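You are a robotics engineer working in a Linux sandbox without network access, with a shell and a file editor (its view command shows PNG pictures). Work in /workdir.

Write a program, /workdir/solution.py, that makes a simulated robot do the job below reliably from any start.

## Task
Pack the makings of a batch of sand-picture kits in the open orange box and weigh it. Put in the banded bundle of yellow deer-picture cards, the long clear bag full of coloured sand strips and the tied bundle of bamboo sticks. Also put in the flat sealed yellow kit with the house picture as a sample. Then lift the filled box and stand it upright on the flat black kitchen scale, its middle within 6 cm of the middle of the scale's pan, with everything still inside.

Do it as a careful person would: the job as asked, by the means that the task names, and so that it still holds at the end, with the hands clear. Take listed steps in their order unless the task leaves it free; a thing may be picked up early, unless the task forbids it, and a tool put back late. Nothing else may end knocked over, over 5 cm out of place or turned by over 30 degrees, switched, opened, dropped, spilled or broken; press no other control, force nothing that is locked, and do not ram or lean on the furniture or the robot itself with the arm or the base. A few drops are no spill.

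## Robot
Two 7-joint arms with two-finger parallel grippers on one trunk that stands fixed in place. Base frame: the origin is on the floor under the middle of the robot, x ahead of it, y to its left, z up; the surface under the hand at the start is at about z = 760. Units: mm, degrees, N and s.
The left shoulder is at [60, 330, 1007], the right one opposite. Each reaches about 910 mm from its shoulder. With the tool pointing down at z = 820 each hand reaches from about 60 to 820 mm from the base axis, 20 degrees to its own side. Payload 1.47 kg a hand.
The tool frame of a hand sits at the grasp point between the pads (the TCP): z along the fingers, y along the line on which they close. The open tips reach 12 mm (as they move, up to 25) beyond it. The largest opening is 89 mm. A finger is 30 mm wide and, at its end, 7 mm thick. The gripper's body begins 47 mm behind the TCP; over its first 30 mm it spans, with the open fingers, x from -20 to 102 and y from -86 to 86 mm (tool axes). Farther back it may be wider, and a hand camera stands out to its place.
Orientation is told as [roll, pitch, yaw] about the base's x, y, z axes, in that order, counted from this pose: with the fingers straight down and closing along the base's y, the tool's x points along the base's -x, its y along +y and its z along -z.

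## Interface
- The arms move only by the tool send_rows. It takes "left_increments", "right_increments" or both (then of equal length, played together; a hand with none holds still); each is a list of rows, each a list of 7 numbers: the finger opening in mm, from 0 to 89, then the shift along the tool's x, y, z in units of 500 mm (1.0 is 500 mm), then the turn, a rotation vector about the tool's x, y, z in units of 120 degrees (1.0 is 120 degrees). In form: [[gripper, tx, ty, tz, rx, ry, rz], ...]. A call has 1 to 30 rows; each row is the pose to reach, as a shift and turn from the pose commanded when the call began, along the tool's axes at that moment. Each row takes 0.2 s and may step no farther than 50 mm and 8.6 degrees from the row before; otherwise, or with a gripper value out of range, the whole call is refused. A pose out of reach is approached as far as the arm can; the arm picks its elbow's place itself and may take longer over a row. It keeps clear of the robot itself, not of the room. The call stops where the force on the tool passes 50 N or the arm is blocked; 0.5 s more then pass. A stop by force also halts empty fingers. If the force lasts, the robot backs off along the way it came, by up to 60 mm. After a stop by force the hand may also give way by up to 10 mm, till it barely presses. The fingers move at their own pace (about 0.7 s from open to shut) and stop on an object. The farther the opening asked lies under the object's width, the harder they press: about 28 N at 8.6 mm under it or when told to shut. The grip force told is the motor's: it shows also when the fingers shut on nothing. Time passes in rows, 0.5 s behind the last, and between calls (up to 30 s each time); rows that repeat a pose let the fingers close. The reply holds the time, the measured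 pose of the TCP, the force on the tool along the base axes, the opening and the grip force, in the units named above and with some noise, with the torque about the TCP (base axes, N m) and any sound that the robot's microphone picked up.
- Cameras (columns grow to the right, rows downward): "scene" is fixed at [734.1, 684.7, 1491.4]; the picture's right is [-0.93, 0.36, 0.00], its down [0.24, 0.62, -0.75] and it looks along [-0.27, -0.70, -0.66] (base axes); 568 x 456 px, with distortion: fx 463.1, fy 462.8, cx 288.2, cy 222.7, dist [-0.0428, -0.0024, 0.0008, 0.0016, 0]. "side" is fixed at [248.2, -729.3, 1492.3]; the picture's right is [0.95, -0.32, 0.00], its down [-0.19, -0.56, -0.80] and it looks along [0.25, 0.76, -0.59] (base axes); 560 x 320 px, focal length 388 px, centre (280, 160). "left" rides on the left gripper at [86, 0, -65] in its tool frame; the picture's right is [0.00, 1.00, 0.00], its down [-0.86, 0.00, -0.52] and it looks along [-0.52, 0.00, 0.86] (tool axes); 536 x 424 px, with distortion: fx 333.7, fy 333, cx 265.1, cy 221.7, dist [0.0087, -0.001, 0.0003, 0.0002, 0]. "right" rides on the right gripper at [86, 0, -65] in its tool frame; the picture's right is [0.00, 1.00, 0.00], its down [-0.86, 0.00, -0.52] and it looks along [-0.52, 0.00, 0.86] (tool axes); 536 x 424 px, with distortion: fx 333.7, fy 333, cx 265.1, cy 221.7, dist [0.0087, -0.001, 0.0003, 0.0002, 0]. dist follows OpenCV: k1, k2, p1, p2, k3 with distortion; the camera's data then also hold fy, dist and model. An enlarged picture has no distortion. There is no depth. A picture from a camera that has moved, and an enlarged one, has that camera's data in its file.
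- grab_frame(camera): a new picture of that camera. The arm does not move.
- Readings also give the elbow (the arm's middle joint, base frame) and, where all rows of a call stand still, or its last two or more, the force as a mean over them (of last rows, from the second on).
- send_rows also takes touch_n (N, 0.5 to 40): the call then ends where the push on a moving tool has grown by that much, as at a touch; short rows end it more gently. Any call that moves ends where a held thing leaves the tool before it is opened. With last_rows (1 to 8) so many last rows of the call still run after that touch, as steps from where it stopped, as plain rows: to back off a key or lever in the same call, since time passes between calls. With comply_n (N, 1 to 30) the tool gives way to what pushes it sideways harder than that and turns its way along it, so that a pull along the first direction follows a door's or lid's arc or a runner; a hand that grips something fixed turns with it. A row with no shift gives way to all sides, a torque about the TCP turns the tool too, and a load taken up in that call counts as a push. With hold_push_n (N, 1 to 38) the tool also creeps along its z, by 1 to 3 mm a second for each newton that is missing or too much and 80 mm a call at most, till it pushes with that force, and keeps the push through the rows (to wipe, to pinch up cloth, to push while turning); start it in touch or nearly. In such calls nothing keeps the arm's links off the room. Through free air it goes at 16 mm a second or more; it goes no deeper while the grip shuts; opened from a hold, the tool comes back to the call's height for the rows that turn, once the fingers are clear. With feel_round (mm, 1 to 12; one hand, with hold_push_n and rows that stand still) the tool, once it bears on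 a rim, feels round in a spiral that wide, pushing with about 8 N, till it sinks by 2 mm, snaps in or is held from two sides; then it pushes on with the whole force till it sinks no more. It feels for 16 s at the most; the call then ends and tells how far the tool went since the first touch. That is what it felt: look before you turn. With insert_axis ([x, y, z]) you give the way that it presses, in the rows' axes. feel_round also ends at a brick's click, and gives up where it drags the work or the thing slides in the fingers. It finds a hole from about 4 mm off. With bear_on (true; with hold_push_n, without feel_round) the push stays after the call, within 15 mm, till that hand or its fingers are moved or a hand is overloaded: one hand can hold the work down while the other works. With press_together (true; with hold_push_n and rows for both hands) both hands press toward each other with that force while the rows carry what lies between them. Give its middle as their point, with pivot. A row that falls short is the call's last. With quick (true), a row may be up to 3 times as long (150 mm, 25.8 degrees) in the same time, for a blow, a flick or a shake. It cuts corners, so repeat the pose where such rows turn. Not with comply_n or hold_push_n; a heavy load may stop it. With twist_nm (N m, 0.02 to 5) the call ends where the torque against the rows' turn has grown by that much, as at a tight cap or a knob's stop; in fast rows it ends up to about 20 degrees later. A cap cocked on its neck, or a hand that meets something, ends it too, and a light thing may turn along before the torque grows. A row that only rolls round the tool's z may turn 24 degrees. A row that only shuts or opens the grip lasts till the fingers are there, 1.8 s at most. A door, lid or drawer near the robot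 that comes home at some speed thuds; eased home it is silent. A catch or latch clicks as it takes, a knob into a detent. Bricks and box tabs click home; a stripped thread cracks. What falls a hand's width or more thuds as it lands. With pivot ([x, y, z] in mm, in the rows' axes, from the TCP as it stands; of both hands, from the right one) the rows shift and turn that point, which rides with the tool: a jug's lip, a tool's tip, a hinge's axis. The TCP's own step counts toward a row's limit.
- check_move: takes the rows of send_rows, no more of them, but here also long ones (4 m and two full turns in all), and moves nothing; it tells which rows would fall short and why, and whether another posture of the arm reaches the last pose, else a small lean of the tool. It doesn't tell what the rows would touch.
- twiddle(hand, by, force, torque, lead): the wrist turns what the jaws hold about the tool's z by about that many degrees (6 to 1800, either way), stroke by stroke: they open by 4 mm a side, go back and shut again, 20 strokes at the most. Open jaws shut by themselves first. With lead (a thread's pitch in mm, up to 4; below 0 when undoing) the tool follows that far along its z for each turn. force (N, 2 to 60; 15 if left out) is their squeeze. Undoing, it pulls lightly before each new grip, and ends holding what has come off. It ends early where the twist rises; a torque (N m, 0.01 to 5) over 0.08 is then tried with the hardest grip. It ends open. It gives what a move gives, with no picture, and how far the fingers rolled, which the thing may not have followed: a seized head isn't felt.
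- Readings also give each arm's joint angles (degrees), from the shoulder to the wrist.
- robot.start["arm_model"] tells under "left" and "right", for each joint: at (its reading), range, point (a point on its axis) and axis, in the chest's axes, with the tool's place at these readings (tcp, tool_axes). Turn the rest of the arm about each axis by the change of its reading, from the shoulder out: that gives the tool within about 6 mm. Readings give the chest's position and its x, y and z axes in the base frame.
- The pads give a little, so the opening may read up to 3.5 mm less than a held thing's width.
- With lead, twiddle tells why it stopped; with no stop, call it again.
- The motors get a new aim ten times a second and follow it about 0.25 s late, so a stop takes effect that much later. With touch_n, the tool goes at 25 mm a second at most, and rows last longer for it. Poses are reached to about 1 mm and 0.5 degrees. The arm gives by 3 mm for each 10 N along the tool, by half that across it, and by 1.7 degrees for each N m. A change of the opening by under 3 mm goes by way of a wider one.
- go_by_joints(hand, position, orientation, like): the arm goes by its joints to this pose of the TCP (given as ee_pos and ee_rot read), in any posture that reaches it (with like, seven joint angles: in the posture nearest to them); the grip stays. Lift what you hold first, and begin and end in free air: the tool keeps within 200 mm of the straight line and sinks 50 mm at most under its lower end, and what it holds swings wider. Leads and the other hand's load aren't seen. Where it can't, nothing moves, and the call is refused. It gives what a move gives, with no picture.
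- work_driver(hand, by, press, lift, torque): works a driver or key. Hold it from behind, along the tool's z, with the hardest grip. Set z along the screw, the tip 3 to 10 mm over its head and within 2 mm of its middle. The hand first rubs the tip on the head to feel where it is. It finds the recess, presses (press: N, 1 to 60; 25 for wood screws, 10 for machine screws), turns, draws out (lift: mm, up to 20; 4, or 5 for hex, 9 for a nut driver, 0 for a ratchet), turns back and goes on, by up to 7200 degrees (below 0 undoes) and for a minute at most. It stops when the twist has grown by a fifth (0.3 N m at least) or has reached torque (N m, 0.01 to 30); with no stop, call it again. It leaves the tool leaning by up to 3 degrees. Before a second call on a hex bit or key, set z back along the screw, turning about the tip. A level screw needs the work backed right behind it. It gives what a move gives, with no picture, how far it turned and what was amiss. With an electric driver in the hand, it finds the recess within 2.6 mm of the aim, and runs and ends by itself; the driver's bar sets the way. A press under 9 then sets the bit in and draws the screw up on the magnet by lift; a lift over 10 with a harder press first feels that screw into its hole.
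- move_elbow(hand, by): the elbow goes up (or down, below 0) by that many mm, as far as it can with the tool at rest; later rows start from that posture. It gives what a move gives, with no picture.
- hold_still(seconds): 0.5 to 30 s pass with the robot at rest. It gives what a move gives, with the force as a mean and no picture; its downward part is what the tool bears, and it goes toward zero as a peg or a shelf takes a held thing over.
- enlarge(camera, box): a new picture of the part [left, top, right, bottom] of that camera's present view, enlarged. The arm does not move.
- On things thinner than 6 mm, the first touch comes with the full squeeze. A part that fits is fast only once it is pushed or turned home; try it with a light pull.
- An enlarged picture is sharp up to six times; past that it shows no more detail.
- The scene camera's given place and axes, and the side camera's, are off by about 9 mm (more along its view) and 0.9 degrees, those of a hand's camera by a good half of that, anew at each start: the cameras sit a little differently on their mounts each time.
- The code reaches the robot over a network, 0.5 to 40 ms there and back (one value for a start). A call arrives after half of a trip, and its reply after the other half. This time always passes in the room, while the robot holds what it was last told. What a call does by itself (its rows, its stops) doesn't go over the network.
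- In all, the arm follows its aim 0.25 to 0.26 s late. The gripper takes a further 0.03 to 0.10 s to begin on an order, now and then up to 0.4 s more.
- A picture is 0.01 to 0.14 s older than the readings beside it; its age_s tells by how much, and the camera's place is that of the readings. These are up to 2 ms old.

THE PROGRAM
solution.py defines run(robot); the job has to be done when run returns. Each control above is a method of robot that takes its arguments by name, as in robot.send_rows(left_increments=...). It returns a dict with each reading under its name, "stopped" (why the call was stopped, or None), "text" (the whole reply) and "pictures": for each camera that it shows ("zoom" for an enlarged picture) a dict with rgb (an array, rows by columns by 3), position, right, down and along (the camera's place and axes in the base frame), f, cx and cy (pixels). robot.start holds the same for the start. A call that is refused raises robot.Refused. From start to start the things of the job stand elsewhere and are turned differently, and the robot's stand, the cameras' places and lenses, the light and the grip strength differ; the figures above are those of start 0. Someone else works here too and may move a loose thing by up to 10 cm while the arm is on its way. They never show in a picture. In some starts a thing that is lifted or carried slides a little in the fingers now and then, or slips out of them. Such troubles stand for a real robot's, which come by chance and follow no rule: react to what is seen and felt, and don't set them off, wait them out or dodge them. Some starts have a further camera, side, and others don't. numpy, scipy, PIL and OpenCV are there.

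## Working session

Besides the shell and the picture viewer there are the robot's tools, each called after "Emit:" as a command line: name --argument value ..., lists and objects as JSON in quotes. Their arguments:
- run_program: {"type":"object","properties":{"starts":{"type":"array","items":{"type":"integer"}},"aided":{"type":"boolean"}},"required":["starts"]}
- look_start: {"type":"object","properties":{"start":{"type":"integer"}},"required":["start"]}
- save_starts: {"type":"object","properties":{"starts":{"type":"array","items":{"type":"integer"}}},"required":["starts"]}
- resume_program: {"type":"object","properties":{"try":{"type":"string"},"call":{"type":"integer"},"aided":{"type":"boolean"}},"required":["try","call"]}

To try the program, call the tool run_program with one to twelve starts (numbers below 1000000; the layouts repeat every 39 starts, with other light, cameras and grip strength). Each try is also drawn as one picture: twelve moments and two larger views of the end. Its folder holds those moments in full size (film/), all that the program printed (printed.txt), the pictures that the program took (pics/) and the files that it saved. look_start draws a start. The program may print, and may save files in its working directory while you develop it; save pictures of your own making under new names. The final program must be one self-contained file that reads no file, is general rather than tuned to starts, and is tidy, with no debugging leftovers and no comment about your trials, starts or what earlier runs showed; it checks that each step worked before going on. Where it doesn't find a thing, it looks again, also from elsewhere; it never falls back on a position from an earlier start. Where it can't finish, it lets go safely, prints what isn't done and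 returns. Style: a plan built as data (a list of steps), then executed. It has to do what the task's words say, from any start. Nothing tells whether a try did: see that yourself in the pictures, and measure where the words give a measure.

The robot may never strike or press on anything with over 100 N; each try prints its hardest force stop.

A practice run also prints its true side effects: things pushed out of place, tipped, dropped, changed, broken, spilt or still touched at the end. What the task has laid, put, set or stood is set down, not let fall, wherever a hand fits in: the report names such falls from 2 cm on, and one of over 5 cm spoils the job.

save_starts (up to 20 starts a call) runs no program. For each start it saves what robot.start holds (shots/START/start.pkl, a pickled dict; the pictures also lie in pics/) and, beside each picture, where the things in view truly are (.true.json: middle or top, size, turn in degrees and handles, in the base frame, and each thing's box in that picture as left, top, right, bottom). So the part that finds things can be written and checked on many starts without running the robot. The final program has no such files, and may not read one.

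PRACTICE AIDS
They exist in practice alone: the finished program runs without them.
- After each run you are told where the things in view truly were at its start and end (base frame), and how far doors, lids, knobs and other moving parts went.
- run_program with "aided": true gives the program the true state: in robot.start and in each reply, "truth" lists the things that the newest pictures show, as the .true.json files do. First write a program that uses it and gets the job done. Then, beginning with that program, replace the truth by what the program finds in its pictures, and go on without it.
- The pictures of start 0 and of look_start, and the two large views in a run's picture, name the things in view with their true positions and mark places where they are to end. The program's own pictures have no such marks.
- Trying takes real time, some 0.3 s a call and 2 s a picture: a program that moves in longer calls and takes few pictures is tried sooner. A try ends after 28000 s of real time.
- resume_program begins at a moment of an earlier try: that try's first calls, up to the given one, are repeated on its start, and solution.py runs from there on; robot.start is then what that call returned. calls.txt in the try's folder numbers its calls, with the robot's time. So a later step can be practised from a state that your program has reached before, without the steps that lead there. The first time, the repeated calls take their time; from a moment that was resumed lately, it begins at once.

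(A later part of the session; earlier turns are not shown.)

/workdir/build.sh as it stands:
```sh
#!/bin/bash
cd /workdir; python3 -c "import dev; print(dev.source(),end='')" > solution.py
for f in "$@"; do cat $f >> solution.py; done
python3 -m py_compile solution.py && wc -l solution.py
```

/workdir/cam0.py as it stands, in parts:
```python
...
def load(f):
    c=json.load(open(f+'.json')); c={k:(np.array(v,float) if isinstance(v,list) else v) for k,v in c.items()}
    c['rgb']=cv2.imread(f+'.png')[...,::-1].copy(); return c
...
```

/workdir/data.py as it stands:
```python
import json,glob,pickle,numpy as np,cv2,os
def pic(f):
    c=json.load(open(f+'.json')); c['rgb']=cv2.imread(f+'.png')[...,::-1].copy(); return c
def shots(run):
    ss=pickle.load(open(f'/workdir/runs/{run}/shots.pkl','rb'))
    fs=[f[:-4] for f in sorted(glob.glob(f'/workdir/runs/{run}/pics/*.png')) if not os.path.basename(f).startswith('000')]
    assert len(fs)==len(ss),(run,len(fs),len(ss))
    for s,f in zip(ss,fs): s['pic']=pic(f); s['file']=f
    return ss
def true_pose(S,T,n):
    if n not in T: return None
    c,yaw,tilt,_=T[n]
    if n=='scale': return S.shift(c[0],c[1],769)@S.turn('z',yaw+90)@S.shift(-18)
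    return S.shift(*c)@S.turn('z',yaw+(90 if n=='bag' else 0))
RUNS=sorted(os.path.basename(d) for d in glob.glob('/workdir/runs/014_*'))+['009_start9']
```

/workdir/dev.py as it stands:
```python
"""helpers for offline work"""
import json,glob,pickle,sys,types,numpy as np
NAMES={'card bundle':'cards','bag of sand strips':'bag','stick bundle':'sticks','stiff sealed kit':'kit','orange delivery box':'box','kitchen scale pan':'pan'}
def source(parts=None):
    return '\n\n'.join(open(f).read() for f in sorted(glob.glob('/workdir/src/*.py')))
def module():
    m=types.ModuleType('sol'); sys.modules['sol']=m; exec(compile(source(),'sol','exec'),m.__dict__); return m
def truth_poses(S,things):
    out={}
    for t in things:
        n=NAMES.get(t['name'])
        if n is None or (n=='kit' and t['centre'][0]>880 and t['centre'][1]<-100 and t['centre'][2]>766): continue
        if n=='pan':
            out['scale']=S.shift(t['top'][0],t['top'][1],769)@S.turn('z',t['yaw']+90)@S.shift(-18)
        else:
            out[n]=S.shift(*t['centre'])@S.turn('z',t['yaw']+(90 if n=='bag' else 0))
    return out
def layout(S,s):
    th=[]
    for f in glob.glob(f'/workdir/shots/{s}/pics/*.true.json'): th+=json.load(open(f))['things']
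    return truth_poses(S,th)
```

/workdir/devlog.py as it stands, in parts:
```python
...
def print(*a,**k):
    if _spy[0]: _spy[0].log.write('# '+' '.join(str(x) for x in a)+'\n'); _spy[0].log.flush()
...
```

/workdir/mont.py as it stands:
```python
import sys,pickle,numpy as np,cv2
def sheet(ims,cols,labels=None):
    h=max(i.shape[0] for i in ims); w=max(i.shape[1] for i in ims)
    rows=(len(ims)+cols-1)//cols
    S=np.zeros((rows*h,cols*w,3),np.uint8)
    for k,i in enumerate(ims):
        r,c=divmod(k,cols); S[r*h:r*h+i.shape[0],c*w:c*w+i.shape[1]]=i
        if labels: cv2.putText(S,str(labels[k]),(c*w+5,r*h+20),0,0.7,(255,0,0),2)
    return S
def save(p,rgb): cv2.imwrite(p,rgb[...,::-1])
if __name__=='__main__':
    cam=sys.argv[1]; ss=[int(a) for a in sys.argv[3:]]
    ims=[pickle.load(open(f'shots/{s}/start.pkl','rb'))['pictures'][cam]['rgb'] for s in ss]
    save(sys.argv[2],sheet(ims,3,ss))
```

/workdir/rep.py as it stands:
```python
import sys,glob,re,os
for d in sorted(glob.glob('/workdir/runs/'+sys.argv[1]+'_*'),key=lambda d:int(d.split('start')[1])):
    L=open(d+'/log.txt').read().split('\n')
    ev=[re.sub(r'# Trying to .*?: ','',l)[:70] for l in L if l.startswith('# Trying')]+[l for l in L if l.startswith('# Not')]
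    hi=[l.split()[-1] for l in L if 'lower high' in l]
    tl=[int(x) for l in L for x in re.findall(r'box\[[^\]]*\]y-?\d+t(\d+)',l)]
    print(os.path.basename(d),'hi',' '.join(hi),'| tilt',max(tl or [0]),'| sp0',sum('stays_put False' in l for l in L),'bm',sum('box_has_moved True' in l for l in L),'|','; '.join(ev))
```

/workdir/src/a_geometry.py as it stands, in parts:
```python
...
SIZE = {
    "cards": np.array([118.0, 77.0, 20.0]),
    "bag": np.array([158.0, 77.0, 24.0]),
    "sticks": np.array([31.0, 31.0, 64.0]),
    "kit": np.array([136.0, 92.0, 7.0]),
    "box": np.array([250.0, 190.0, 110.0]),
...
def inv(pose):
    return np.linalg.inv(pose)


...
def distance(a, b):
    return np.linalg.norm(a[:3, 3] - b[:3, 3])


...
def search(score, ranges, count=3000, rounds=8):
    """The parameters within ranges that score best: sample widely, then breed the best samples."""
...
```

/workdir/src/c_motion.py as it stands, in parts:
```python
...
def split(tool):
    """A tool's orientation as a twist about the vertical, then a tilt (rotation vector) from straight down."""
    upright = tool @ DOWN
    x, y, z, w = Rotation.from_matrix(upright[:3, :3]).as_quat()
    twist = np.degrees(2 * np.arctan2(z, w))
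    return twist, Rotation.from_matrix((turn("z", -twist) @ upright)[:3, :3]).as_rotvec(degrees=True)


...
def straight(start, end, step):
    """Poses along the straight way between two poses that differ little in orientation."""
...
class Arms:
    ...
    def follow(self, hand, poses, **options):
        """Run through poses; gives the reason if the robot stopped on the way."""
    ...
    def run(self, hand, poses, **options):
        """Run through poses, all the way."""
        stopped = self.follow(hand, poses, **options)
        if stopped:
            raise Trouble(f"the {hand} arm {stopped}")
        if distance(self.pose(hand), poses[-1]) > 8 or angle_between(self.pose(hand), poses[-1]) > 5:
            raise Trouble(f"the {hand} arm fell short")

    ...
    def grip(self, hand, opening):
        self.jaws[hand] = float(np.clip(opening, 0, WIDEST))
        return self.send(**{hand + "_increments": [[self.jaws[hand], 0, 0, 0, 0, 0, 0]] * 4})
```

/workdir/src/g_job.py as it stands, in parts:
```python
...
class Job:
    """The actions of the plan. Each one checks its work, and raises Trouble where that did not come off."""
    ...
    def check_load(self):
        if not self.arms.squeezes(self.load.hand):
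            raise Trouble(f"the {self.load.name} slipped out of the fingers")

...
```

Emit:
run_program --starts '[71,72,73,74,75,76,77,78,79,80,81,82]' --aided true

```text
start 71: the program ran to its end; ended at 325 s after 153 calls; force stops 0; side effects: none; picture: runs/027_start71/film.png
truly, at the start (base frame, mm): card bundle middle [538.0, -210.0, 770.0], turned 121.0 degrees; orange delivery box middle [790.0, -10.0, 815.0], turned -90.0 degrees; bag of sand strips middle [520.0, -55.0, 772.0], turned 61.0 degrees; stick bundle middle [721.0, 184.0, 792.0], turned -147.0 degrees; stiff sealed kit middle [571.0, 125.0, 764.0], turned -167.0 degrees; kitchen scale pan top [768.0, -290.0, 778.0], turned -90.0 degrees
truly, at the end (base frame, mm): card bundle middle [782.0, -303.0, 792.0], turned -134.0 degrees; orange delivery box middle [776.0, -291.0, 833.0], turned -90.0 degrees; bag of sand strips middle [777.0, -303.0, 814.0], turned 146.0 degrees; stick bundle middle [740.0, -252.0, 814.0], turned -56.0 degrees; stiff sealed kit middle [774.0, -318.0, 830.0], turned 2.0 degrees; kitchen scale pan top [768.0, -290.0, 778.0], turned -90.0 degrees
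truly, parts that move: kitchen scale tare button slides from 0 (shut) to 2 (open) mm: -0 at the start, -0 to -0 on the way, -0 at the end; top stock drawer slides from 0 (shut) to 475 (open) mm: 0 at the start, 0 to 0 on the way, 0 at the end; second stock drawer slides from 0 (shut) to 475 (open) mm: 0 at the start, 0 to 0 on the way, 0 at the end; third stock drawer slides from 0 (shut) to 475 (open) mm: 0 at the start, 0 to 0 on the way, 0 at the end

start 72: the program ran to its end; ended at 416 s after 176 calls; force stops 0; side effects: none; picture: runs/027_start72/film.png
truly, at the start (base frame, mm): card bundle middle [443.0, -137.0, 770.0], turned -13.0 degrees; orange delivery box middle [706.0, 0.0, 815.0], turned -90.0 degrees; bag of sand strips middle [445.0, 46.0, 772.0], turned 108.0 degrees; stick bundle middle [745.0, 257.0, 792.0], turned 57.0 degrees; stiff sealed kit middle [552.0, 356.0, 764.0], turned -87.0 degrees; kitchen scale pan top [718.0, -290.0, 778.0], turned -90.0 degrees; kitchen scale tare button middle [614.0, -345.0, 779.0], slid to -0.0 (shut 0.0, open 2.0)
truly, at the end (base frame, mm): card bundle middle [730.0, -293.0, 792.0], turned 49.0 degrees; orange delivery box middle [727.0, -291.0, 833.0], turned -90.0 degrees; bag of sand strips middle [735.0, -290.0, 814.0], turned 157.0 degrees; stick bundle middle [671.0, -256.0, 814.0], turned 175.0 degrees; stiff sealed kit middle [743.0, -258.0, 830.0], turned -90.0 degrees; kitchen scale pan top [718.0, -290.0, 778.0], turned -90.0 degrees; kitchen scale tare button middle [614.0, -345.0, 779.0], slid to -0.0 (shut 0.0, open 2.0)
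truly, parts that move: kitchen scale tare button slides from 0 (shut) to 2 (open) mm: -0 at the start, -0 to -0 on the way, -0 at the end

start 73: the program ran to its end; ended at 406 s after 177 calls; force stops 0; side effects: none; picture: runs/027_start73/film.png
truly, at the start (base frame, mm): card bundle middle [336.0, -205.0, 770.0], turned 173.0 degrees; orange delivery box middle [685.0, 2.0, 815.0], turned 90.0 degrees; bag of sand strips middle [407.0, -19.0, 772.0], turned 18.0 degrees; stick bundle middle [727.0, 230.0, 792.0], turned -22.0 degrees; stiff sealed kit middle [501.0, 264.0, 764.0], turned 77.0 degrees; kitchen scale pan top [668.0, -240.0, 778.0], turned -90.0 degrees; kitchen scale tare button middle [564.0, -295.0, 779.0], slid to -0.0 (shut 0.0, open 2.0)
truly, at the end (base frame, mm): card bundle middle [682.0, -240.0, 792.0], turned -141.0 degrees; orange delivery box middle [677.0, -239.0, 833.0], turned 90.0 degrees; bag of sand strips middle [676.0, -240.0, 814.0], turned -149.0 degrees; stick bundle middle [718.0, -166.0, 814.0], turned 87.0 degrees; stiff sealed kit middle [676.0, -264.0, 830.0], turned 3.0 degrees; kitchen scale pan top [668.0, -240.0, 778.0], turned -90.0 degrees; kitchen scale tare button middle [564.0, -295.0, 779.0], slid to -0.0 (shut 0.0, open 2.0); marker pen middle [605.0, -600.0, 769.0], turned -78.0 degrees
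truly, parts that move: kitchen scale tare button slides from 0 (shut) to 2 (open) mm: -0 at the start, -0 to -0 on the way, -0 at the end

start 74: the program ran to its end; ended at 341 s after 154 calls; force stops 0; side effects: none; picture: runs/027_start74/film.png
truly, at the start (base frame, mm): card bundle middle [477.0, -178.0, 770.0], turned -153.0 degrees; orange delivery box middle [790.0, 40.0, 815.0], turned -90.0 degrees; bag of sand strips middle [574.0, 46.0, 772.0], turned 123.0 degrees; stick bundle middle [756.0, 203.0, 792.0], turned 139.0 degrees; stiff sealed kit middle [589.0, 393.0, 764.0], turned -72.0 degrees; kitchen scale pan top [768.0, -240.0, 778.0], turned -90.0 degrees
truly, at the end (base frame, mm): card bundle middle [781.0, -234.0, 792.0], turned 134.0 degrees; orange delivery box middle [777.0, -238.0, 833.0], turned -90.0 degrees; bag of sand strips middle [782.0, -230.0, 814.0], turned 30.0 degrees; stick bundle middle [822.0, -177.0, 814.0], turned -101.0 degrees; stiff sealed kit middle [778.0, -244.0, 830.0], turned -8.0 degrees; kitchen scale pan top [768.0, -240.0, 778.0], turned -90.0 degrees
truly, parts that move: kitchen scale tare button slides from 0 (shut) to 2 (open) mm: -0 at the start, -0 to -0 on the way, -0 at the end; top stock drawer slides from 0 (shut) to 475 (open) mm: 0 at the start, 0 to 0 on the way, 0 at the end; second stock drawer slides from 0 (shut) to 475 (open) mm: 0 at the start, 0 to 0 on the way, 0 at the end; third stock drawer slides from 0 (shut) to 475 (open) mm: 0 at the start, 0 to 0 on the way, 0 at the end

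start 75: the program ran to its end; ended at 337 s after 146 calls; force stops 0; side effects: none; picture: runs/027_start75/film.png
truly, at the start (base frame, mm): card bundle middle [438.0, -315.0, 770.0], turned -123.0 degrees; orange delivery box middle [695.0, 85.0, 815.0], turned -7.0 degrees; bag of sand strips middle [442.0, -44.0, 772.0], turned -155.0 degrees; stick bundle middle [844.0, 272.0, 792.0], turned 170.0 degrees; stiff sealed kit middle [506.0, 466.0, 764.0], turned -40.0 degrees; kitchen scale pan top [718.0, -240.0, 778.0], turned -90.0 degrees
truly, at the end (base frame, mm): card bundle middle [729.0, -237.0, 792.0], turned 140.0 degrees; orange delivery box middle [725.0, -239.0, 833.0], turned -90.0 degrees; bag of sand strips middle [727.0, -238.0, 814.0], turned 150.0 degrees; stick bundle middle [680.0, -166.0, 814.0], turned 1.0 degrees; stiff sealed kit middle [727.0, -257.0, 830.0], turned 179.0 degrees; kitchen scale pan top [718.0, -240.0, 778.0], turned -90.0 degrees
truly, parts that move: kitchen scale tare button slides from 0 (shut) to 2 (open) mm: -0 at the start, -0 to -0 on the way, -0 at the end

start 76: the program ran to its end; ended at 351 s after 147 calls; force stops 0; side effects: none; picture: runs/027_start76/film.png
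truly, at the start (base frame, mm): card bundle middle [369.0, -217.0, 770.0], turned 72.0 degrees; orange delivery box middle [690.0, 40.0, 815.0], turned -90.0 degrees; bag of sand strips middle [494.0, 4.0, 772.0], turned -31.0 degrees; stick bundle middle [725.0, 212.0, 792.0], turned -3.0 degrees; stiff sealed kit middle [329.0, 61.0, 764.0], turned 83.0 degrees; kitchen scale pan top [668.0, -240.0, 778.0], turned -90.0 degrees
truly, at the end (base frame, mm): card bundle middle [675.0, -254.0, 792.0], turned 43.0 degrees; orange delivery box middle [677.0, -241.0, 833.0], turned -90.0 degrees; bag of sand strips middle [682.0, -238.0, 814.0], turned 28.0 degrees; stick bundle middle [719.0, -171.0, 814.0], turned 119.0 degrees; stiff sealed kit middle [676.0, -268.0, 830.0], turned 0.0 degrees; kitchen scale pan top [668.0, -240.0, 778.0], turned -90.0 degrees; kitchen scale tare button middle [564.0, -295.0, 779.0], slid to -0.0 (shut 0.0, open 2.0); marker pen middle [605.0, -600.0, 769.0], turned -78.0 degrees
truly, parts that move: kitchen scale tare button slides from 0 (shut) to 2 (open) mm: -0 at the start, -0 to -0 on the way, -0 at the end

start 77: the program ran to its end; ended at 388 s after 164 calls; force stops 0; side effects: none; picture: runs/027_start77/film.png
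truly, at the start (base frame, mm): card bundle middle [443.0, -249.0, 770.0], turned -141.0 degrees; orange delivery box middle [807.0, -52.0, 815.0], turned -96.0 degrees; bag of sand strips middle [507.0, -101.0, 772.0], turned -103.0 degrees; stick bundle middle [672.0, 155.0, 792.0], turned -100.0 degrees; stiff sealed kit middle [448.0, 267.0, 764.0], turned -75.0 degrees; kitchen scale pan top [768.0, -290.0, 778.0], turned -90.0 degrees; kitchen scale tare button middle [664.0, -345.0, 779.0], slid to -0.0 (shut 0.0, open 2.0)
truly, at the end (base frame, mm): card bundle middle [786.0, -282.0, 792.0], turned 54.0 degrees; orange delivery box middle [775.0, -288.0, 833.0], turned -90.0 degrees; bag of sand strips middle [776.0, -296.0, 814.0], turned -34.0 degrees; stick bundle middle [819.0, -339.0, 814.0], turned 168.0 degrees; stiff sealed kit middle [774.0, -268.0, 830.0], turned 2.0 degrees; kitchen scale pan top [768.0, -290.0, 778.0], turned -90.0 degrees
truly, parts that move: kitchen scale tare button slides from 0 (shut) to 2 (open) mm: -0 at the start, -0 to -0 on the way, -0 at the end

start 78: the program ran to its end; ended at 368 s after 153 calls; force stops 0; side effects: none; picture: runs/027_start78/film.png
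truly, at the start (base frame, mm): card bundle middle [384.0, -177.0, 770.0], turned 28.0 degrees; orange delivery box middle [711.0, 66.0, 815.0], turned -8.0 degrees; bag of sand strips middle [351.0, 45.0, 772.0], turned -4.0 degrees; stick bundle middle [794.0, 278.0, 792.0], turned 36.0 degrees; stiff sealed kit middle [462.0, 237.0, 764.0], turned 46.0 degrees; kitchen scale pan top [668.0, -290.0, 778.0], turned -90.0 degrees
truly, at the end (base frame, mm): card bundle middle [671.0, -261.0, 792.0], turned -46.0 degrees; orange delivery box middle [675.0, -289.0, 833.0], turned -90.0 degrees; bag of sand strips middle [675.0, -284.0, 814.0], turned 31.0 degrees; stick bundle middle [634.0, -351.0, 814.0], turned -167.0 degrees; stiff sealed kit middle [677.0, -256.0, 830.0], turned -1.0 degrees; kitchen scale pan top [668.0, -290.0, 778.0], turned -90.0 degrees; kitchen scale tare button middle [564.0, -345.0, 779.0], slid to -0.0 (shut 0.0, open 2.0)
truly, parts that move: kitchen scale tare button slides from 0 (shut) to 2 (open) mm: -0 at the start, -0 to -0 on the way, -0 at the end

start 79: the program ran to its end; ended at 306 s after 139 calls; force stops 0; side effects: none; picture: runs/027_start79/film.png
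truly, at the start (base frame, mm): card bundle middle [478.0, -407.0, 770.0], turned 1.0 degrees; orange delivery box middle [790.0, 40.0, 815.0], turned -90.0 degrees; bag of sand strips middle [508.0, 52.0, 772.0], turned 17.0 degrees; stick bundle middle [746.0, 227.0, 792.0], turned 9.0 degrees; stiff sealed kit middle [505.0, 421.0, 764.0], turned -84.0 degrees; kitchen scale pan top [768.0, -240.0, 778.0], turned -90.0 degrees
truly, at the end (base frame, mm): card bundle middle [786.0, -239.0, 792.0], turned -127.0 degrees; orange delivery box middle [775.0, -240.0, 833.0], turned -89.0 degrees; bag of sand strips middle [782.0, -242.0, 814.0], turned 27.0 degrees; stick bundle middle [820.0, -172.0, 814.0], turned 128.0 degrees; stiff sealed kit middle [776.0, -238.0, 830.0], turned 3.0 degrees; kitchen scale pan top [768.0, -240.0, 778.0], turned -90.0 degrees
truly, parts that move: kitchen scale tare button slides from 0 (shut) to 2 (open) mm: -0 at the start, -0 to -0 on the way, -0 at the end

start 80: the program ran to its end; ended at 362 s after 160 calls; force stops 0; side effects: none; picture: runs/027_start80/film.png
truly, at the start (base frame, mm): card bundle middle [388.0, -361.0, 770.0], turned 161.0 degrees; orange delivery box middle [739.0, -39.0, 815.0], turned -74.0 degrees; bag of sand strips middle [452.0, 8.0, 772.0], turned -165.0 degrees; stick bundle middle [650.0, 153.0, 792.0], turned 106.0 degrees; stiff sealed kit middle [425.0, 180.0, 764.0], turned 165.0 degrees; kitchen scale pan top [718.0, -290.0, 778.0], turned -90.0 degrees
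truly, at the end (base frame, mm): card bundle middle [721.0, -292.0, 792.0], turned -141.0 degrees; orange delivery box middle [725.0, -290.0, 833.0], turned -90.0 degrees; bag of sand strips middle [729.0, -280.0, 814.0], turned -152.0 degrees; stick bundle middle [766.0, -218.0, 814.0], turned 134.0 degrees; stiff sealed kit middle [726.0, -313.0, 830.0], turned 0.0 degrees; kitchen scale pan top [718.0, -290.0, 778.0], turned -90.0 degrees; kitchen scale tare button middle [614.0, -345.0, 779.0], slid to -0.0 (shut 0.0, open 2.0)
truly, parts that move: kitchen scale tare button slides from 0 (shut) to 2 (open) mm: -0 at the start, -0 to -0 on the way, -0 at the end

start 81: the program ran to its end; ended at 456 s after 192 calls; force stops 0; side effects: none; picture: runs/027_start81/film.png
truly, at the start (base frame, mm): card bundle middle [514.0, -389.0, 770.0], turned -111.0 degrees; orange delivery box middle [740.0, 40.0, 815.0], turned -90.0 degrees; bag of sand strips middle [473.0, -38.0, 772.0], turned -58.0 degrees; stick bundle middle [793.0, 241.0, 792.0], turned 6.0 degrees; stiff sealed kit middle [455.0, 159.0, 764.0], turned 7.0 degrees; kitchen scale pan top [718.0, -240.0, 778.0], turned -90.0 degrees; kitchen scale tare button middle [614.0, -295.0, 779.0], slid to -0.0 (shut 0.0, open 2.0); kitchen scale middle [700.0, -240.0, 769.0], turned -90.0 degrees
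truly, at the end (base frame, mm): card bundle middle [731.0, -239.0, 792.0], turned -136.0 degrees; orange delivery box middle [727.0, -240.0, 833.0], turned -90.0 degrees; bag of sand strips middle [726.0, -236.0, 814.0], turned -150.0 degrees; stick bundle middle [771.0, -170.0, 814.0], turned 91.0 degrees; stiff sealed kit middle [724.0, -239.0, 830.0], turned -6.0 degrees; kitchen scale pan top [718.0, -240.0, 778.0], turned -90.0 degrees
truly, parts that move: kitchen scale tare button slides from 0 (shut) to 2 (open) mm: -0 at the start, -0 to -0 on the way, -0 at the end; top stock drawer slides from 0 (shut) to 475 (open) mm: 0 at the start, 0 to 0 on the way, 0 at the end

start 82: the program ran to its end; ended at 392 s after 169 calls; force stops 0; side effects: none; picture: runs/027_start82/film.png
truly, at the start (base frame, mm): card bundle middle [365.0, -378.0, 770.0], turned -163.0 degrees; orange delivery box middle [690.0, -10.0, 815.0], turned -90.0 degrees; bag of sand strips middle [484.0, -50.0, 772.0], turned -42.0 degrees; stick bundle middle [743.0, 278.0, 792.0], turned 170.0 degrees; stiff sealed kit middle [361.0, 135.0, 764.0], turned -35.0 degrees; kitchen scale pan top [668.0, -290.0, 778.0], turned -90.0 degrees
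truly, at the end (base frame, mm): card bundle middle [680.0, -295.0, 792.0], turned -131.0 degrees; orange delivery box middle [678.0, -294.0, 833.0], turned -90.0 degrees; bag of sand strips middle [682.0, -293.0, 814.0], turned -28.0 degrees; stick bundle middle [722.0, -349.0, 814.0], turned 67.0 degrees; stiff sealed kit middle [680.0, -260.0, 830.0], turned -2.0 degrees; kitchen scale pan top [668.0, -290.0, 778.0], turned -90.0 degrees; kitchen scale tare button middle [564.0, -345.0, 779.0], slid to -0.0 (shut 0.0, open 2.0)
truly, parts that move: kitchen scale tare button slides from 0 (shut) to 2 (open) mm: -0 at the start, -0 to -0 on the way, -0 at the end
```

```bash
cd /workdir && python3 rep.py 027
```

```text
027_start71 hi -0.2 -0.1 1.7 -12.1 -0.4 | tilt 5 | sp0 1 bm 0 | the bag moved
027_start72 hi 1.2 -0.3 -0.2 -2.0 2.7 | tilt 7 | sp0 0 bm 0 | the bag slipped out of the fingers
027_start73 hi 1.4 -0.7 -1.0 6.0 8.0 | tilt 8 | sp0 0 bm 0 | the kit slipped out of the fingers; the kit slipped out of the fingers
027_start74 hi 0.4 -2.4 2.4 -5.3 1.5 | tilt 5 | sp0 0 bm 0 | 
027_start75 hi 4.3 -4.3 1.2 -2.2 3.6 | tilt 7 | sp0 1 bm 0 | 
027_start76 hi 0.5 0.4 1.8 -4.5 1.2 | tilt 6 | sp0 0 bm 0 | 
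027_start77 hi -0.2 0.4 2.4 -4.9 -1.5 | tilt 5 | sp0 0 bm 0 | the left hand had no way with the kit
027_start78 hi 1.5 -3.0 1.0 -1.0 0.3 | tilt 5 | sp0 0 bm 0 | 
027_start79 hi 2.7 -5.9 1.2 -12.7 -0.5 | tilt 4 | sp0 0 bm 0 | 
027_start80 hi 1.1 -1.6 1.4 -2.0 1.4 | tilt 6 | sp0 1 bm 0 | the cards moved
027_start81 hi 2.2 12.5 1.9 -18.0 -2.1 | tilt 5 | sp0 1 bm 0 | the bag slipped out of the fingers; the bag moved
027_start82 hi 5.9 -3.8 0.4 3.2 5.4 | tilt 7 | sp0 1 bm 0 | the kit moved; the kit slipped out of the fingers
```

```bash
cd /workdir && cat > devdrop.py <<'E'
# practice-only mishaps: open the fingers at awkward points of the first carry of some things
import random as _rnd
_dropped=set(); _R=[]
_carry=Job.carry
def _carry_drop(self,poses,**o):
    if not _R:
        _R.append(_rnd.Random(str(self.robot.start['left_ee_pos'])+str(self.robot.start['left_ft_torque'])+SEED))
        _dropped.update(n for n in SIZE if _R[0].random()>DROPS.get(n,0))
    R=_R[0]; n=self.load.name; h=self.load.hand
    if n not in _dropped:
        k=None
        if n=='box':
            if o and R.random()<0.3: k=R.randrange(len(poses))
        elif len(poses)>10:
            rel=inv(self.load.home)@self.scout.last[n]; box=self.scout.things['box']
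            fine=[p for a,b in zip(poses,poses[1:]) for p in straight(a,b,8)]
            gap=[(np.abs((inv(box.pose)@p@rel)[:2,3])-[120,90]).max() for p in fine]
            want=R.uniform(-35,35) if R.random()<0.75 else R.uniform(35,200)
            cut=next((i for i,g in enumerate(gap) if g<want and fine[i][2,3]>880),None)
            if cut:
                j=int(np.argmin([distance(p,fine[cut]) for p in poses])); poses=poses[:j]+[fine[cut]]; k=j; print('DROP gap',n,round(gap[cut]))
        if k is not None:
            _dropped.add(n); self.arms.follow(h,poses[:k+1],**o); self.arms.grip(h,89 if n!='box' else 60); print('DROP',n)
            return self.check_load()
    return _carry(self,poses,**o)
Job.carry=_carry_drop
E
echo "SEED='a'; DROPS=dict(cards=0.55,bag=0.55,sticks=0.5,kit=0.55,box=0.6)" > devcfg.py; ./build.sh devlog.py devlog2.py devcfg.py devdrop.py
cat > rep.py <<'E'
import sys,glob,re,os
for d in sorted(glob.glob('/workdir/runs/'+sys.argv[1]+'_*'),key=lambda d:int(d.split('start')[1])):
    L=open(d+'/log.txt').read().split('\n'); ev=[]
    for l in L:
        if l.startswith('# Trying'): e=re.sub(r'# Trying to .*?: ','',l)[:60].replace('the ','').replace(' out of fingers','')
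        elif l.startswith('# Not'): e=l
        elif l.startswith('# DROP gap'): e='DROP'+l.split()[-1]
        else: continue
        if ev and ev[-1][0]==e: ev[-1][1]+=1
        else: ev.append([e,1])
    hi=[str(round(float(l.split()[-1]))) for l in L if 'lower high' in l]
    print(os.path.basename(d),'hi',' '.join(hi),'| bm',sum('box_has_moved True' in l for l in L),'|','; '.join(e+(f' x{n}' if n>1 else '') for e,n in ev))
E
```

```text
1845 solution.py
```

Emit:
run_program --starts '[0,1,4,6,7,11,12,13,14,15,17,20]' --aided true

```text
start 0: the program ran to its end; ended at 555 s after 253 calls; force stops 0; side effects: none; picture: runs/028_start0/film.png
truly, at the start (base frame, mm): card bundle middle [384.0, -177.0, 770.0], turned 28.0 degrees; orange delivery box middle [711.0, 66.0, 815.0], turned -8.0 degrees; bag of sand strips middle [351.0, 45.0, 772.0], turned -4.0 degrees; stick bundle middle [794.0, 278.0, 792.0], turned 36.0 degrees; stiff sealed kit middle [462.0, 237.0, 764.0], turned 46.0 degrees; kitchen scale pan top [668.0, -290.0, 778.0], turned -90.0 degrees
truly, at the end (base frame, mm): card bundle middle [680.0, -284.0, 792.0], turned 125.0 degrees; orange delivery box middle [677.0, -290.0, 833.0], turned -90.0 degrees; bag of sand strips middle [660.0, -269.0, 814.0], turned 22.0 degrees; stick bundle middle [637.0, -356.0, 814.0], turned -160.0 degrees; stiff sealed kit middle [669.0, -255.0, 830.0], turned -10.0 degrees; kitchen scale pan top [668.0, -290.0, 778.0], turned -90.0 degrees; kitchen scale tare button middle [564.0, -345.0, 779.0], slid to -0.0 (shut 0.0, open 2.0)
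truly, parts that move: kitchen scale tare button slides from 0 (shut) to 2 (open) mm: -0 at the start, -0 to -0 on the way, -0 at the end; top stock drawer slides from 0 (shut) to 475 (open) mm: 0 at the start, 0 to 0 on the way, 0 at the end

start 1: the program ran to its end; ended at 301 s after 152 calls; force stops 0; side effects: kit was dropped, not set down; stiff sealed kit was let fall 11 cm into its place; picture: runs/028_start1/film.png
truly, at the start (base frame, mm): card bundle middle [478.0, -407.0, 770.0], turned 1.0 degrees; orange delivery box middle [790.0, 40.0, 815.0], turned -90.0 degrees; bag of sand strips middle [508.0, 52.0, 772.0], turned 17.0 degrees; stick bundle middle [746.0, 227.0, 792.0], turned 9.0 degrees; stiff sealed kit middle [505.0, 421.0, 764.0], turned -84.0 degrees; kitchen scale pan top [768.0, -240.0, 778.0], turned -90.0 degrees
truly, at the end (base frame, mm): card bundle middle [804.0, 42.0, 774.0], turned -127.0 degrees; orange delivery box middle [790.0, 40.0, 815.0], turned -90.0 degrees; bag of sand strips middle [793.0, 44.0, 796.0], turned 34.0 degrees; stick bundle middle [837.0, 110.0, 796.0], turned 80.0 degrees; stiff sealed kit middle [756.0, 276.0, 762.0], turned -31.0 degrees; kitchen scale pan top [768.0, -240.0, 778.0], turned -90.0 degrees
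truly, parts that move: kitchen scale tare button slides from 0 (shut) to 2 (open) mm: -0 at the start, -0 to -0 on the way, -0 at the end

start 4: the program ran to its end; ended at 1537 s after 732 calls; force stops 0; side effects: card bundle was dropped, not set down; sand bulk was dropped, not set down; stick bundle was dropped, not set down; kit was dropped, not set down; card bundle was let fall 12 cm into its place; bag of sand strips was let fall 12 cm into its place; picture: runs/028_start4/film.png
truly, at the start (base frame, mm): card bundle middle [365.0, -378.0, 770.0], turned -163.0 degrees; orange delivery box middle [690.0, -10.0, 815.0], turned -90.0 degrees; bag of sand strips middle [484.0, -50.0, 772.0], turned -42.0 degrees; stick bundle middle [743.0, 278.0, 792.0], turned 170.0 degrees; stiff sealed kit middle [361.0, 135.0, 764.0], turned -35.0 degrees; kitchen scale pan top [668.0, -290.0, 778.0], turned -90.0 degrees; kitchen scale tare button middle [564.0, -345.0, 779.0], slid to -0.0 (shut 0.0, open 2.0); kitchen scale middle [650.0, -290.0, 769.0], turned -90.0 degrees
truly, at the end (base frame, mm): card bundle middle [686.0, -13.0, 774.0], turned 32.0 degrees; orange delivery box middle [690.0, -10.0, 815.0], turned -90.0 degrees; bag of sand strips middle [695.0, -31.0, 796.0], turned -3.0 degrees; stick bundle middle [653.0, 125.0, 774.0], turned 94.0 degrees; stiff sealed kit middle [478.0, -32.0, 762.0], turned -107.0 degrees; kitchen scale pan top [668.0, -290.0, 778.0], turned -90.0 degrees; kitchen scale tare button middle [564.0, -345.0, 779.0], slid to -0.0 (shut 0.0, open 2.0)
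truly, parts that move: kitchen scale tare button slides from 0 (shut) to 2 (open) mm: -0 at the start, -0 to -0 on the way, -0 at the end; power strip switch turns from -12 (shut) to 12 (open) degrees: 12 at the start, 12 to 12 on the way, 12 at the end

start 6: the program ran to its end; ended at 422 s after 178 calls; force stops 0; side effects: none; picture: runs/028_start6/film.png
truly, at the start (base frame, mm): card bundle middle [487.0, -140.0, 770.0], turned 12.0 degrees; orange delivery box middle [740.0, 40.0, 815.0], turned -90.0 degrees; bag of sand strips middle [486.0, 55.0, 772.0], turned 104.0 degrees; stick bundle middle [841.0, 229.0, 792.0], turned -31.0 degrees; stiff sealed kit middle [440.0, 264.0, 764.0], turned 111.0 degrees; kitchen scale pan top [718.0, -240.0, 778.0], turned -90.0 degrees
truly, at the end (base frame, mm): card bundle middle [725.0, -236.0, 792.0], turned 134.0 degrees; orange delivery box middle [724.0, -237.0, 833.0], turned -90.0 degrees; bag of sand strips middle [731.0, -244.0, 814.0], turned 156.0 degrees; stick bundle middle [768.0, -307.0, 814.0], turned -19.0 degrees; stiff sealed kit middle [728.0, -211.0, 830.0], turned -1.0 degrees; kitchen scale pan top [718.0, -240.0, 778.0], turned -90.0 degrees
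truly, parts that move: kitchen scale tare button slides from 0 (shut) to 2 (open) mm: -0 at the start, -0 to -0 on the way, -0 at the end

start 7: the program ran to its end; ended at 519 s after 239 calls; force stops 0; side effects: bag of sand strips was let fall 3 cm into its place; picture: runs/028_start7/film.png
truly, at the start (base frame, mm): card bundle middle [448.0, -270.0, 770.0], turned -140.0 degrees; orange delivery box middle [695.0, 14.0, 815.0], turned -75.0 degrees; bag of sand strips middle [419.0, 114.0, 772.0], turned 78.0 degrees; stick bundle middle [625.0, 194.0, 792.0], turned -43.0 degrees; stiff sealed kit middle [459.0, 317.0, 764.0], turned 85.0 degrees; kitchen scale pan top [718.0, -290.0, 778.0], turned -90.0 degrees
truly, at the end (base frame, mm): card bundle middle [690.0, 15.0, 774.0], turned -120.0 degrees; orange delivery box middle [691.0, 12.0, 815.0], turned -76.0 degrees; bag of sand strips middle [618.0, 24.0, 817.0], turned -40.0 degrees; stick bundle middle [686.0, 34.0, 798.0], turned -131.0 degrees; stiff sealed kit middle [668.0, 69.0, 846.0], turned -57.0 degrees; kitchen scale pan top [718.0, -290.0, 778.0], turned -90.0 degrees; kitchen scale tare button middle [614.0, -345.0, 779.0], slid to -0.0 (shut 0.0, open 2.0)
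truly, parts that move: kitchen scale tare button slides from 0 (shut) to 2 (open) mm: -0 at the start, -0 to -0 on the way, -0 at the end; top stock drawer slides from 0 (shut) to 475 (open) mm: 0 at the start, 0 to 0 on the way, 0 at the end

start 11: the program ran to its end; ended at 753 s after 348 calls; force stops 0; side effects: none; picture: runs/028_start11/film.png
truly, at the start (base frame, mm): card bundle middle [472.0, -373.0, 770.0], turned -105.0 degrees; orange delivery box middle [690.0, -10.0, 815.0], turned -90.0 degrees; bag of sand strips middle [349.0, -8.0, 772.0], turned 12.0 degrees; stick bundle middle [647.0, 154.0, 792.0], turned -14.0 degrees; stiff sealed kit middle [425.0, 288.0, 764.0], turned 142.0 degrees; kitchen scale pan top [668.0, -290.0, 778.0], turned -90.0 degrees
truly, at the end (base frame, mm): card bundle middle [678.0, -298.0, 792.0], turned 140.0 degrees; orange delivery box middle [677.0, -292.0, 833.0], turned -90.0 degrees; bag of sand strips middle [693.0, -260.0, 830.0], turned 176.0 degrees; stick bundle middle [652.0, -301.0, 816.0], turned -91.0 degrees; stiff sealed kit middle [682.0, -251.0, 813.0], turned -90.0 degrees; kitchen scale pan top [668.0, -290.0, 778.0], turned -90.0 degrees; kitchen scale tare button middle [564.0, -345.0, 779.0], slid to -0.0 (shut 0.0, open 2.0)
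truly, parts that move: kitchen scale tare button slides from 0 (shut) to 2 (open) mm: -0 at the start, -0 to -0 on the way, -0 at the end

start 12: the program ran to its end; ended at 580 s after 258 calls; force stops 0; side effects: none; picture: runs/028_start12/film.png
truly, at the start (base frame, mm): card bundle middle [464.0, -201.0, 770.0], turned -11.0 degrees; orange delivery box middle [653.0, 119.0, 815.0], turned 2.0 degrees; bag of sand strips middle [376.0, 65.0, 772.0], turned 175.0 degrees; stick bundle middle [815.0, 249.0, 792.0], turned -70.0 degrees; stiff sealed kit middle [451.0, 238.0, 764.0], turned -88.0 degrees; kitchen scale pan top [718.0, -290.0, 778.0], turned -90.0 degrees
truly, at the end (base frame, mm): card bundle middle [728.0, -288.0, 792.0], turned -49.0 degrees; orange delivery box middle [726.0, -291.0, 833.0], turned -90.0 degrees; bag of sand strips middle [727.0, -297.0, 814.0], turned 30.0 degrees; stick bundle middle [765.0, -225.0, 814.0], turned 32.0 degrees; stiff sealed kit middle [727.0, -316.0, 830.0], turned 178.0 degrees; kitchen scale pan top [718.0, -290.0, 778.0], turned -90.0 degrees; kitchen scale tare button middle [614.0, -345.0, 779.0], slid to -0.0 (shut 0.0, open 2.0)
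truly, parts that move: kitchen scale tare button slides from 0 (shut) to 2 (open) mm: -0 at the start, -0 to -0 on the way, -0 at the end

start 13: the program ran to its end; ended at 1004 s after 460 calls; force stops 0; side effects: sand bulk was dropped, not set down; stick bundle was dropped, not set down; bag of sand strips was let fall 10 cm into its place; stick bundle was let fall 13 cm into its place; picture: runs/028_start13/film.png
truly, at the start (base frame, mm): card bundle middle [460.0, -300.0, 770.0], turned -22.0 degrees; orange delivery box middle [790.0, 40.0, 815.0], turned -90.0 degrees; bag of sand strips middle [471.0, -82.0, 772.0], turned 1.0 degrees; stick bundle middle [731.0, 289.0, 792.0], turned -148.0 degrees; stiff sealed kit middle [596.0, 150.0, 764.0], turned -40.0 degrees; kitchen scale pan top [768.0, -240.0, 778.0], turned -90.0 degrees; kitchen scale tare button middle [664.0, -295.0, 779.0], slid to -0.0 (shut 0.0, open 2.0)
truly, at the end (base frame, mm): card bundle middle [795.0, 43.0, 774.0], turned 132.0 degrees; orange delivery box middle [790.0, 41.0, 815.0], turned -90.0 degrees; bag of sand strips middle [773.0, 68.0, 796.0], turned -170.0 degrees; stick bundle middle [805.0, 235.0, 774.0], turned 0.0 degrees; stiff sealed kit middle [785.0, 82.0, 812.0], turned 1.0 degrees; kitchen scale pan top [768.0, -240.0, 778.0], turned -90.0 degrees
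truly, parts that move: kitchen scale tare button slides from 0 (shut) to 2 (open) mm: -0 at the start, -0 to -0 on the way, -0 at the end

start 14: the program ran to its end; ended at 450 s after 192 calls; force stops 0; side effects: none; picture: runs/028_start14/film.png
truly, at the start (base frame, mm): card bundle middle [442.0, -269.0, 770.0], turned -59.0 degrees; orange delivery box middle [665.0, 35.0, 815.0], turned -28.0 degrees; bag of sand strips middle [404.0, 13.0, 772.0], turned 82.0 degrees; stick bundle middle [715.0, 310.0, 792.0], turned -67.0 degrees; stiff sealed kit middle [401.0, 160.0, 764.0], turned 76.0 degrees; kitchen scale pan top [668.0, -240.0, 778.0], turned -90.0 degrees; kitchen scale tare button middle [564.0, -295.0, 779.0], slid to -0.0 (shut 0.0, open 2.0)
truly, at the end (base frame, mm): card bundle middle [676.0, -241.0, 792.0], turned -37.0 degrees; orange delivery box middle [675.0, -240.0, 833.0], turned -90.0 degrees; bag of sand strips middle [675.0, -243.0, 814.0], turned 151.0 degrees; stick bundle middle [629.0, -174.0, 814.0], turned 22.0 degrees; stiff sealed kit middle [684.0, -266.0, 830.0], turned -81.0 degrees; kitchen scale pan top [668.0, -240.0, 778.0], turned -90.0 degrees; kitchen scale tare button middle [564.0, -295.0, 779.0], slid to -0.0 (shut 0.0, open 2.0); marker pen middle [605.0, -600.0, 769.0], turned -78.0 degrees
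truly, parts that move: kitchen scale tare button slides from 0 (shut) to 2 (open) mm: -0 at the start, -0 to -0 on the way, -0 at the end

start 15: the program ran to its end; ended at 472 s after 206 calls; force stops 0; side effects: none; picture: runs/028_start15/film.png
truly, at the start (base frame, mm): card bundle middle [501.0, -321.0, 770.0], turned -139.0 degrees; orange delivery box middle [752.0, 70.0, 815.0], turned 4.0 degrees; bag of sand strips middle [373.0, 10.0, 772.0], turned 4.0 degrees; stick bundle middle [616.0, 208.0, 792.0], turned 161.0 degrees; stiff sealed kit middle [403.0, 357.0, 764.0], turned 49.0 degrees; kitchen scale pan top [718.0, -240.0, 778.0], turned -90.0 degrees
truly, at the end (base frame, mm): card bundle middle [742.0, -203.0, 792.0], turned 127.0 degrees; orange delivery box middle [726.0, -238.0, 833.0], turned -90.0 degrees; bag of sand strips middle [759.0, -224.0, 814.0], turned 9.0 degrees; stick bundle middle [781.0, -199.0, 840.0], turned -29.0 degrees; stiff sealed kit middle [744.0, -190.0, 847.0], turned -92.0 degrees; kitchen scale pan top [718.0, -240.0, 778.0], turned -90.0 degrees
truly, parts that move: kitchen scale tare button slides from 0 (shut) to 2 (open) mm: -0 at the start, -0 to -0 on the way, -0 at the end

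start 17: the program ran to its end; ended at 465 s after 206 calls; force stops 0; side effects: stick bundle was dropped, not set down; kit was dropped, not set down; stick bundle was let fall 13 cm into its place; stiff sealed kit was let fall 10 cm into its place; picture: runs/028_start17/film.png
truly, at the start (base frame, mm): card bundle middle [347.0, -204.0, 770.0], turned -64.0 degrees; orange delivery box middle [648.0, -61.0, 815.0], turned -93.0 degrees; bag of sand strips middle [419.0, 20.0, 772.0], turned 11.0 degrees; stick bundle middle [587.0, 182.0, 792.0], turned 101.0 degrees; stiff sealed kit middle [460.0, 356.0, 764.0], turned 34.0 degrees; kitchen scale pan top [668.0, -290.0, 778.0], turned -90.0 degrees; kitchen scale tare button middle [564.0, -345.0, 779.0], slid to -0.0 (shut 0.0, open 2.0); kitchen scale middle [650.0, -290.0, 769.0], turned -90.0 degrees
truly, at the end (base frame, mm): card bundle middle [651.0, -63.0, 774.0], turned -49.0 degrees; orange delivery box middle [648.0, -61.0, 815.0], turned -93.0 degrees; bag of sand strips middle [650.0, -64.0, 796.0], turned -154.0 degrees; stick bundle middle [670.0, 36.0, 796.0], turned 169.0 degrees; stiff sealed kit middle [552.0, 185.0, 762.0], turned 109.0 degrees; kitchen scale pan top [668.0, -290.0, 778.0], turned -90.0 degrees; kitchen scale tare button middle [564.0, -345.0, 779.0], slid to -0.0 (shut 0.0, open 2.0); small usb plug middle [496.0, 727.0, 763.0], turned -30.0 degrees
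truly, parts that move: kitchen scale tare button slides from 0 (shut) to 2 (open) mm: -0 at the start, -0 to -0 on the way, -0 at the end; power strip switch turns from -12 (shut) to 12 (open) degrees: 12 at the start, 12 to 12 on the way, 12 at the end

start 20: the program ran to its end; ended at 569 s after 263 calls; force stops 0; side effects: none; picture: runs/028_start20/film.png
truly, at the start (base frame, mm): card bundle middle [407.0, -318.0, 770.0], turned -164.0 degrees; orange delivery box middle [712.0, -20.0, 815.0], turned 171.0 degrees; bag of sand strips middle [431.0, 86.0, 772.0], turned -156.0 degrees; stick bundle middle [637.0, 278.0, 792.0], turned -5.0 degrees; stiff sealed kit middle [509.0, 237.0, 764.0], turned 1.0 degrees; kitchen scale pan top [718.0, -240.0, 778.0], turned -90.0 degrees
truly, at the end (base frame, mm): card bundle middle [749.0, -211.0, 792.0], turned 0.0 degrees; orange delivery box middle [727.0, -239.0, 833.0], turned 90.0 degrees; bag of sand strips middle [732.0, -225.0, 814.0], turned 150.0 degrees; stick bundle middle [781.0, -298.0, 814.0], turned -127.0 degrees; stiff sealed kit middle [741.0, -206.0, 830.0], turned -178.0 degrees; kitchen scale pan top [718.0, -240.0, 778.0], turned -90.0 degrees
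truly, parts that move: kitchen scale tare button slides from 0 (shut) to 2 (open) mm: -0 at the start, -0 to -0 on the way, -0 at the end
```

```bash
cd /workdir && python3 rep.py 028
```

```text
028_start0 hi 0 0 2 -1 1 | bm 0 | DROP150; cards slipped; DROP108; bag slipped; DROP152; kit slipped; box slipped
028_start1 hi 0 0 1 | bm 0 | DROP31; kit slipped; could not find kit anywhere x2; # Not done: put the sealed house kit in the box; # Not done: stand the filled box on the scale
028_start4 hi -8 -8 -8 -7 -8 -9 -8 -8 -8 -8 -8 -8 -8 -8 -8 -8 -9 -8 -9 | bm 0 | DROP-30; cards slipped; DROP-27; bag slipped; DROP28; sticks slipped; left hand had no way with sticks x9; DROP22; kit slipped; did not see kit at expected place x9; left hand had no way with sticks x10; did not see kit at expected place x10; # Not done: put the bundle of bamboo sticks in the box; # Not done: put the sealed house kit in the box; # Not done: stand the filled box on the scale
028_start6 hi 2 -5 1 -1 0 | bm 0 | DROP26; cards slipped
028_start7 hi 1 2 | bm 0 | DROP-24; cards slipped; DROP-15; bag slipped; did not see bag at expected place; could not find bag anywhere; DROP62; sticks slipped; DROP-23; kit slipped; could not find bag anywhere; # Not done: put the bag of sand strips in the box; # Not done: stand the filled box on the scale
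028_start11 hi 3 1 -4 2 1 | bm 1 | DROP17; bag slipped; did not see bag at expected place x3; could not find bag anywhere; DROP13; sticks slipped; DROP14; kit slipped
028_start12 hi 2 1 1 -4 2 | bm 0 | DROP158; bag slipped; DROP-21; kit slipped; did not see kit at expected place; fingertips did not come down on kit
028_start13 hi 3 2 -7 -7 -7 -6 -7 -7 -7 -8 -7 -24 -7 -7 -6 -8 -7 -6 -7 -7 -7 -7 | bm 0 | DROP13; cards slipped; right hand had no way with cards; did not see cards at expected place x2; DROP-11; bag slipped; DROP5; sticks slipped; left hand had no way with sticks x19; # Not done: put the bundle of bamboo sticks in the box; # Not done: stand the filled box on the scale
028_start14 hi 2 -4 2 -3 1 | bm 0 | DROP122; cards slipped; cards moved
028_start15 hi 1 -6 -1 0 0 | bm 0 | DROP57; sticks slipped; box slipped
028_start17 hi 0 -1 | bm 0 | DROP26; bag slipped; DROP-19; sticks slipped; DROP2; kit slipped; could not find kit anywhere x2; # Not done: put the sealed house kit in the box; # Not done: stand the filled box on the scale
028_start20 hi -8 4 -4 1 0 -2 | bm 0 | DROP-21; cards slipped; DROP7; sticks slipped; left hand had no way with sticks; did not see sticks at expected place; left hand had no way with sticks; did not see sticks at expected place; box slipped
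```

```bash
cd /workdir && L(){ grep -v "grab_ [a-z]*$" runs/028_start$1/log.txt | grep -B$3 -A$4 -m1 "$2" | cut -c1-210 | sed 's/ q\[[^]]*\]//'; echo; }; L 4 "no way with the sticks" 9 0 | grep -v "spot [kcb]"; L 13 "no way with the sticks" 9 0| grep -v "spot [kcb]"; L 7 "bag slipped" 1 75 | grep "~ [ef]\|#\|bag\["; python3 - <<'E'
import re,subprocess
fs=[]
for st,pat,k in ((4,'record sticks',3),(13,'record sticks',4),(7,'find_in_box.*',1),(11,'examine bag',0),(1,'examine kit',0),(4,'examine kit',0),(17,'examine kit',0),(12,'examine kit',0)):
    L=open(f'runs/028_start{st}/log.txt').read().split('\n'); I=[i for i,l in enumerate(L) if re.search(pat,l)]
    if not I: print('none',st); continue
    i=I[min(k,len(I)-1)]; n=int([l for l in L[:i] if ' grab_ ' in l][-1].split()[0]); fs.append(f'028_start{st}:{n}')
print(fs); subprocess.run(['python3','tv.py','-']+fs)
E
```

```text
  ~ spot sticks 0.93 0.88 [649.9 137.  780.4]
  ~ record sticks[649.9, 137.0, 780.4] h177 s71
108 send_ t223.4 r n7 [559.5,-302.3,1184.3] [-7.1,-21.9,76.6] F[0.0,1.4,-0.7] M0.03 w88.9 f0.1
110 send_ t230.1 l n30 [662.3,144.4,844.6] [-17.9,-3.9,-72.0] F[0.6,-0.6,0.1] M0.01 w0.2 f20.4
111 send_ t231.8 l n6 touch [661.4,145.9,826.2] [-17.5,-3.8,-72.0] F[0.5,0.5,0.0] M0.03 w0.2 f19.9
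112 send_ t234.3 l n10 touch [661.0,145.0,810.5] [-17.9,-4.0,-72.0] F[0.6,0.0,0.0] M0.02 w0.2 f20.3 >> sticks[653,125,774]y94t88
  ~ lower high -7.8
113 send_ t236.9 l n10 [660.7,144.7,924.3] [-17.9,-4.0,-72.0] F[0.3,0.2,0.3] M0.01 w0.2 f20.3
# Trying to put the bundle of bamboo sticks in the box: the left hand had no way with the sticks

  ~ record sticks[800.6, 231.4, 780.5] h95 s74
  ~ record kit[595.6, 150.9, 763.5] h-40 s0
182 send_ t387.0 r n5 [635.8,-246.5,1177.1] [-26.2,-15.1,100.4] F[-0.3,0.3,-0.4] M0.01 w88.7 f0.1
184 send_ t391.6 l n20 [795.8,228.9,844.2] [-8.8,11.6,125.2] F[-1.3,0.6,1.0] M0.02 w0.1 f23.3
185 send_ t393.3 l n6 touch [794.2,229.1,826.2] [-8.8,11.6,125.7] F[0.7,0.2,1.0] M0.01 w0.1 f22.8
186 send_ t395.8 l n10 touch [795.0,228.1,811.9] [-8.8,11.6,125.2] F[0.2,-0.1,-0.9] M0.06 w0.1 f22.7 >> sticks[803,229,774]y2t88
  ~ lower high -7.1
187 send_ t398.4 l n10 [794.7,228.3,924.7] [-8.8,11.6,125.2] F[-0.2,0.3,0.4] M0.02 w0.1 f22.6
# Trying to put the bundle of bamboo sticks in the box: the left hand had no way with the sticks

# DROP bag
# Trying to put the bag of sand strips in the box: the bag slipped out of the fingers
  ~ examine bag [599.  26. 790.] -> bag[607.9, 37.1, 883.4] h-73 s0 0.93 True
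  ~ find_in_box bag[607.9, 37.1, 883.4] h-73 s0 shown {'cards': 6870, 'bag': 0, 'sticks': 0, 'kit': 6954}
  ~ record bag[607.9, 37.1, 883.4] h-73 s0
# Trying to put the bag of sand strips in the box: did not see the bag at the expected place
  ~ find_in_box None shown {'cards': 7712, 'bag': 2826, 'sticks': 0, 'kit': 7799}
# Trying to put the bag of sand strips in the box: could not find the bag anywhere
# DROP gap sticks 62
# DROP sticks
# Trying to put the bundle of bamboo sticks in the box: the sticks slipped out of the fingers
  ~ find_in_box None shown {'cards': 4431, 'bag': 2489, 'sticks': 0, 'kit': 4490}
  ~ examine sticks [676. 284. 792.] -> sticks[680.4, 286.3, 774.7] h-30 s84 0.92 True
none 1
['028_start4:107', '028_start13:196', '028_start7:97', '028_start11:79', '028_start4:262', '028_start17:156', '028_start12:152']
```

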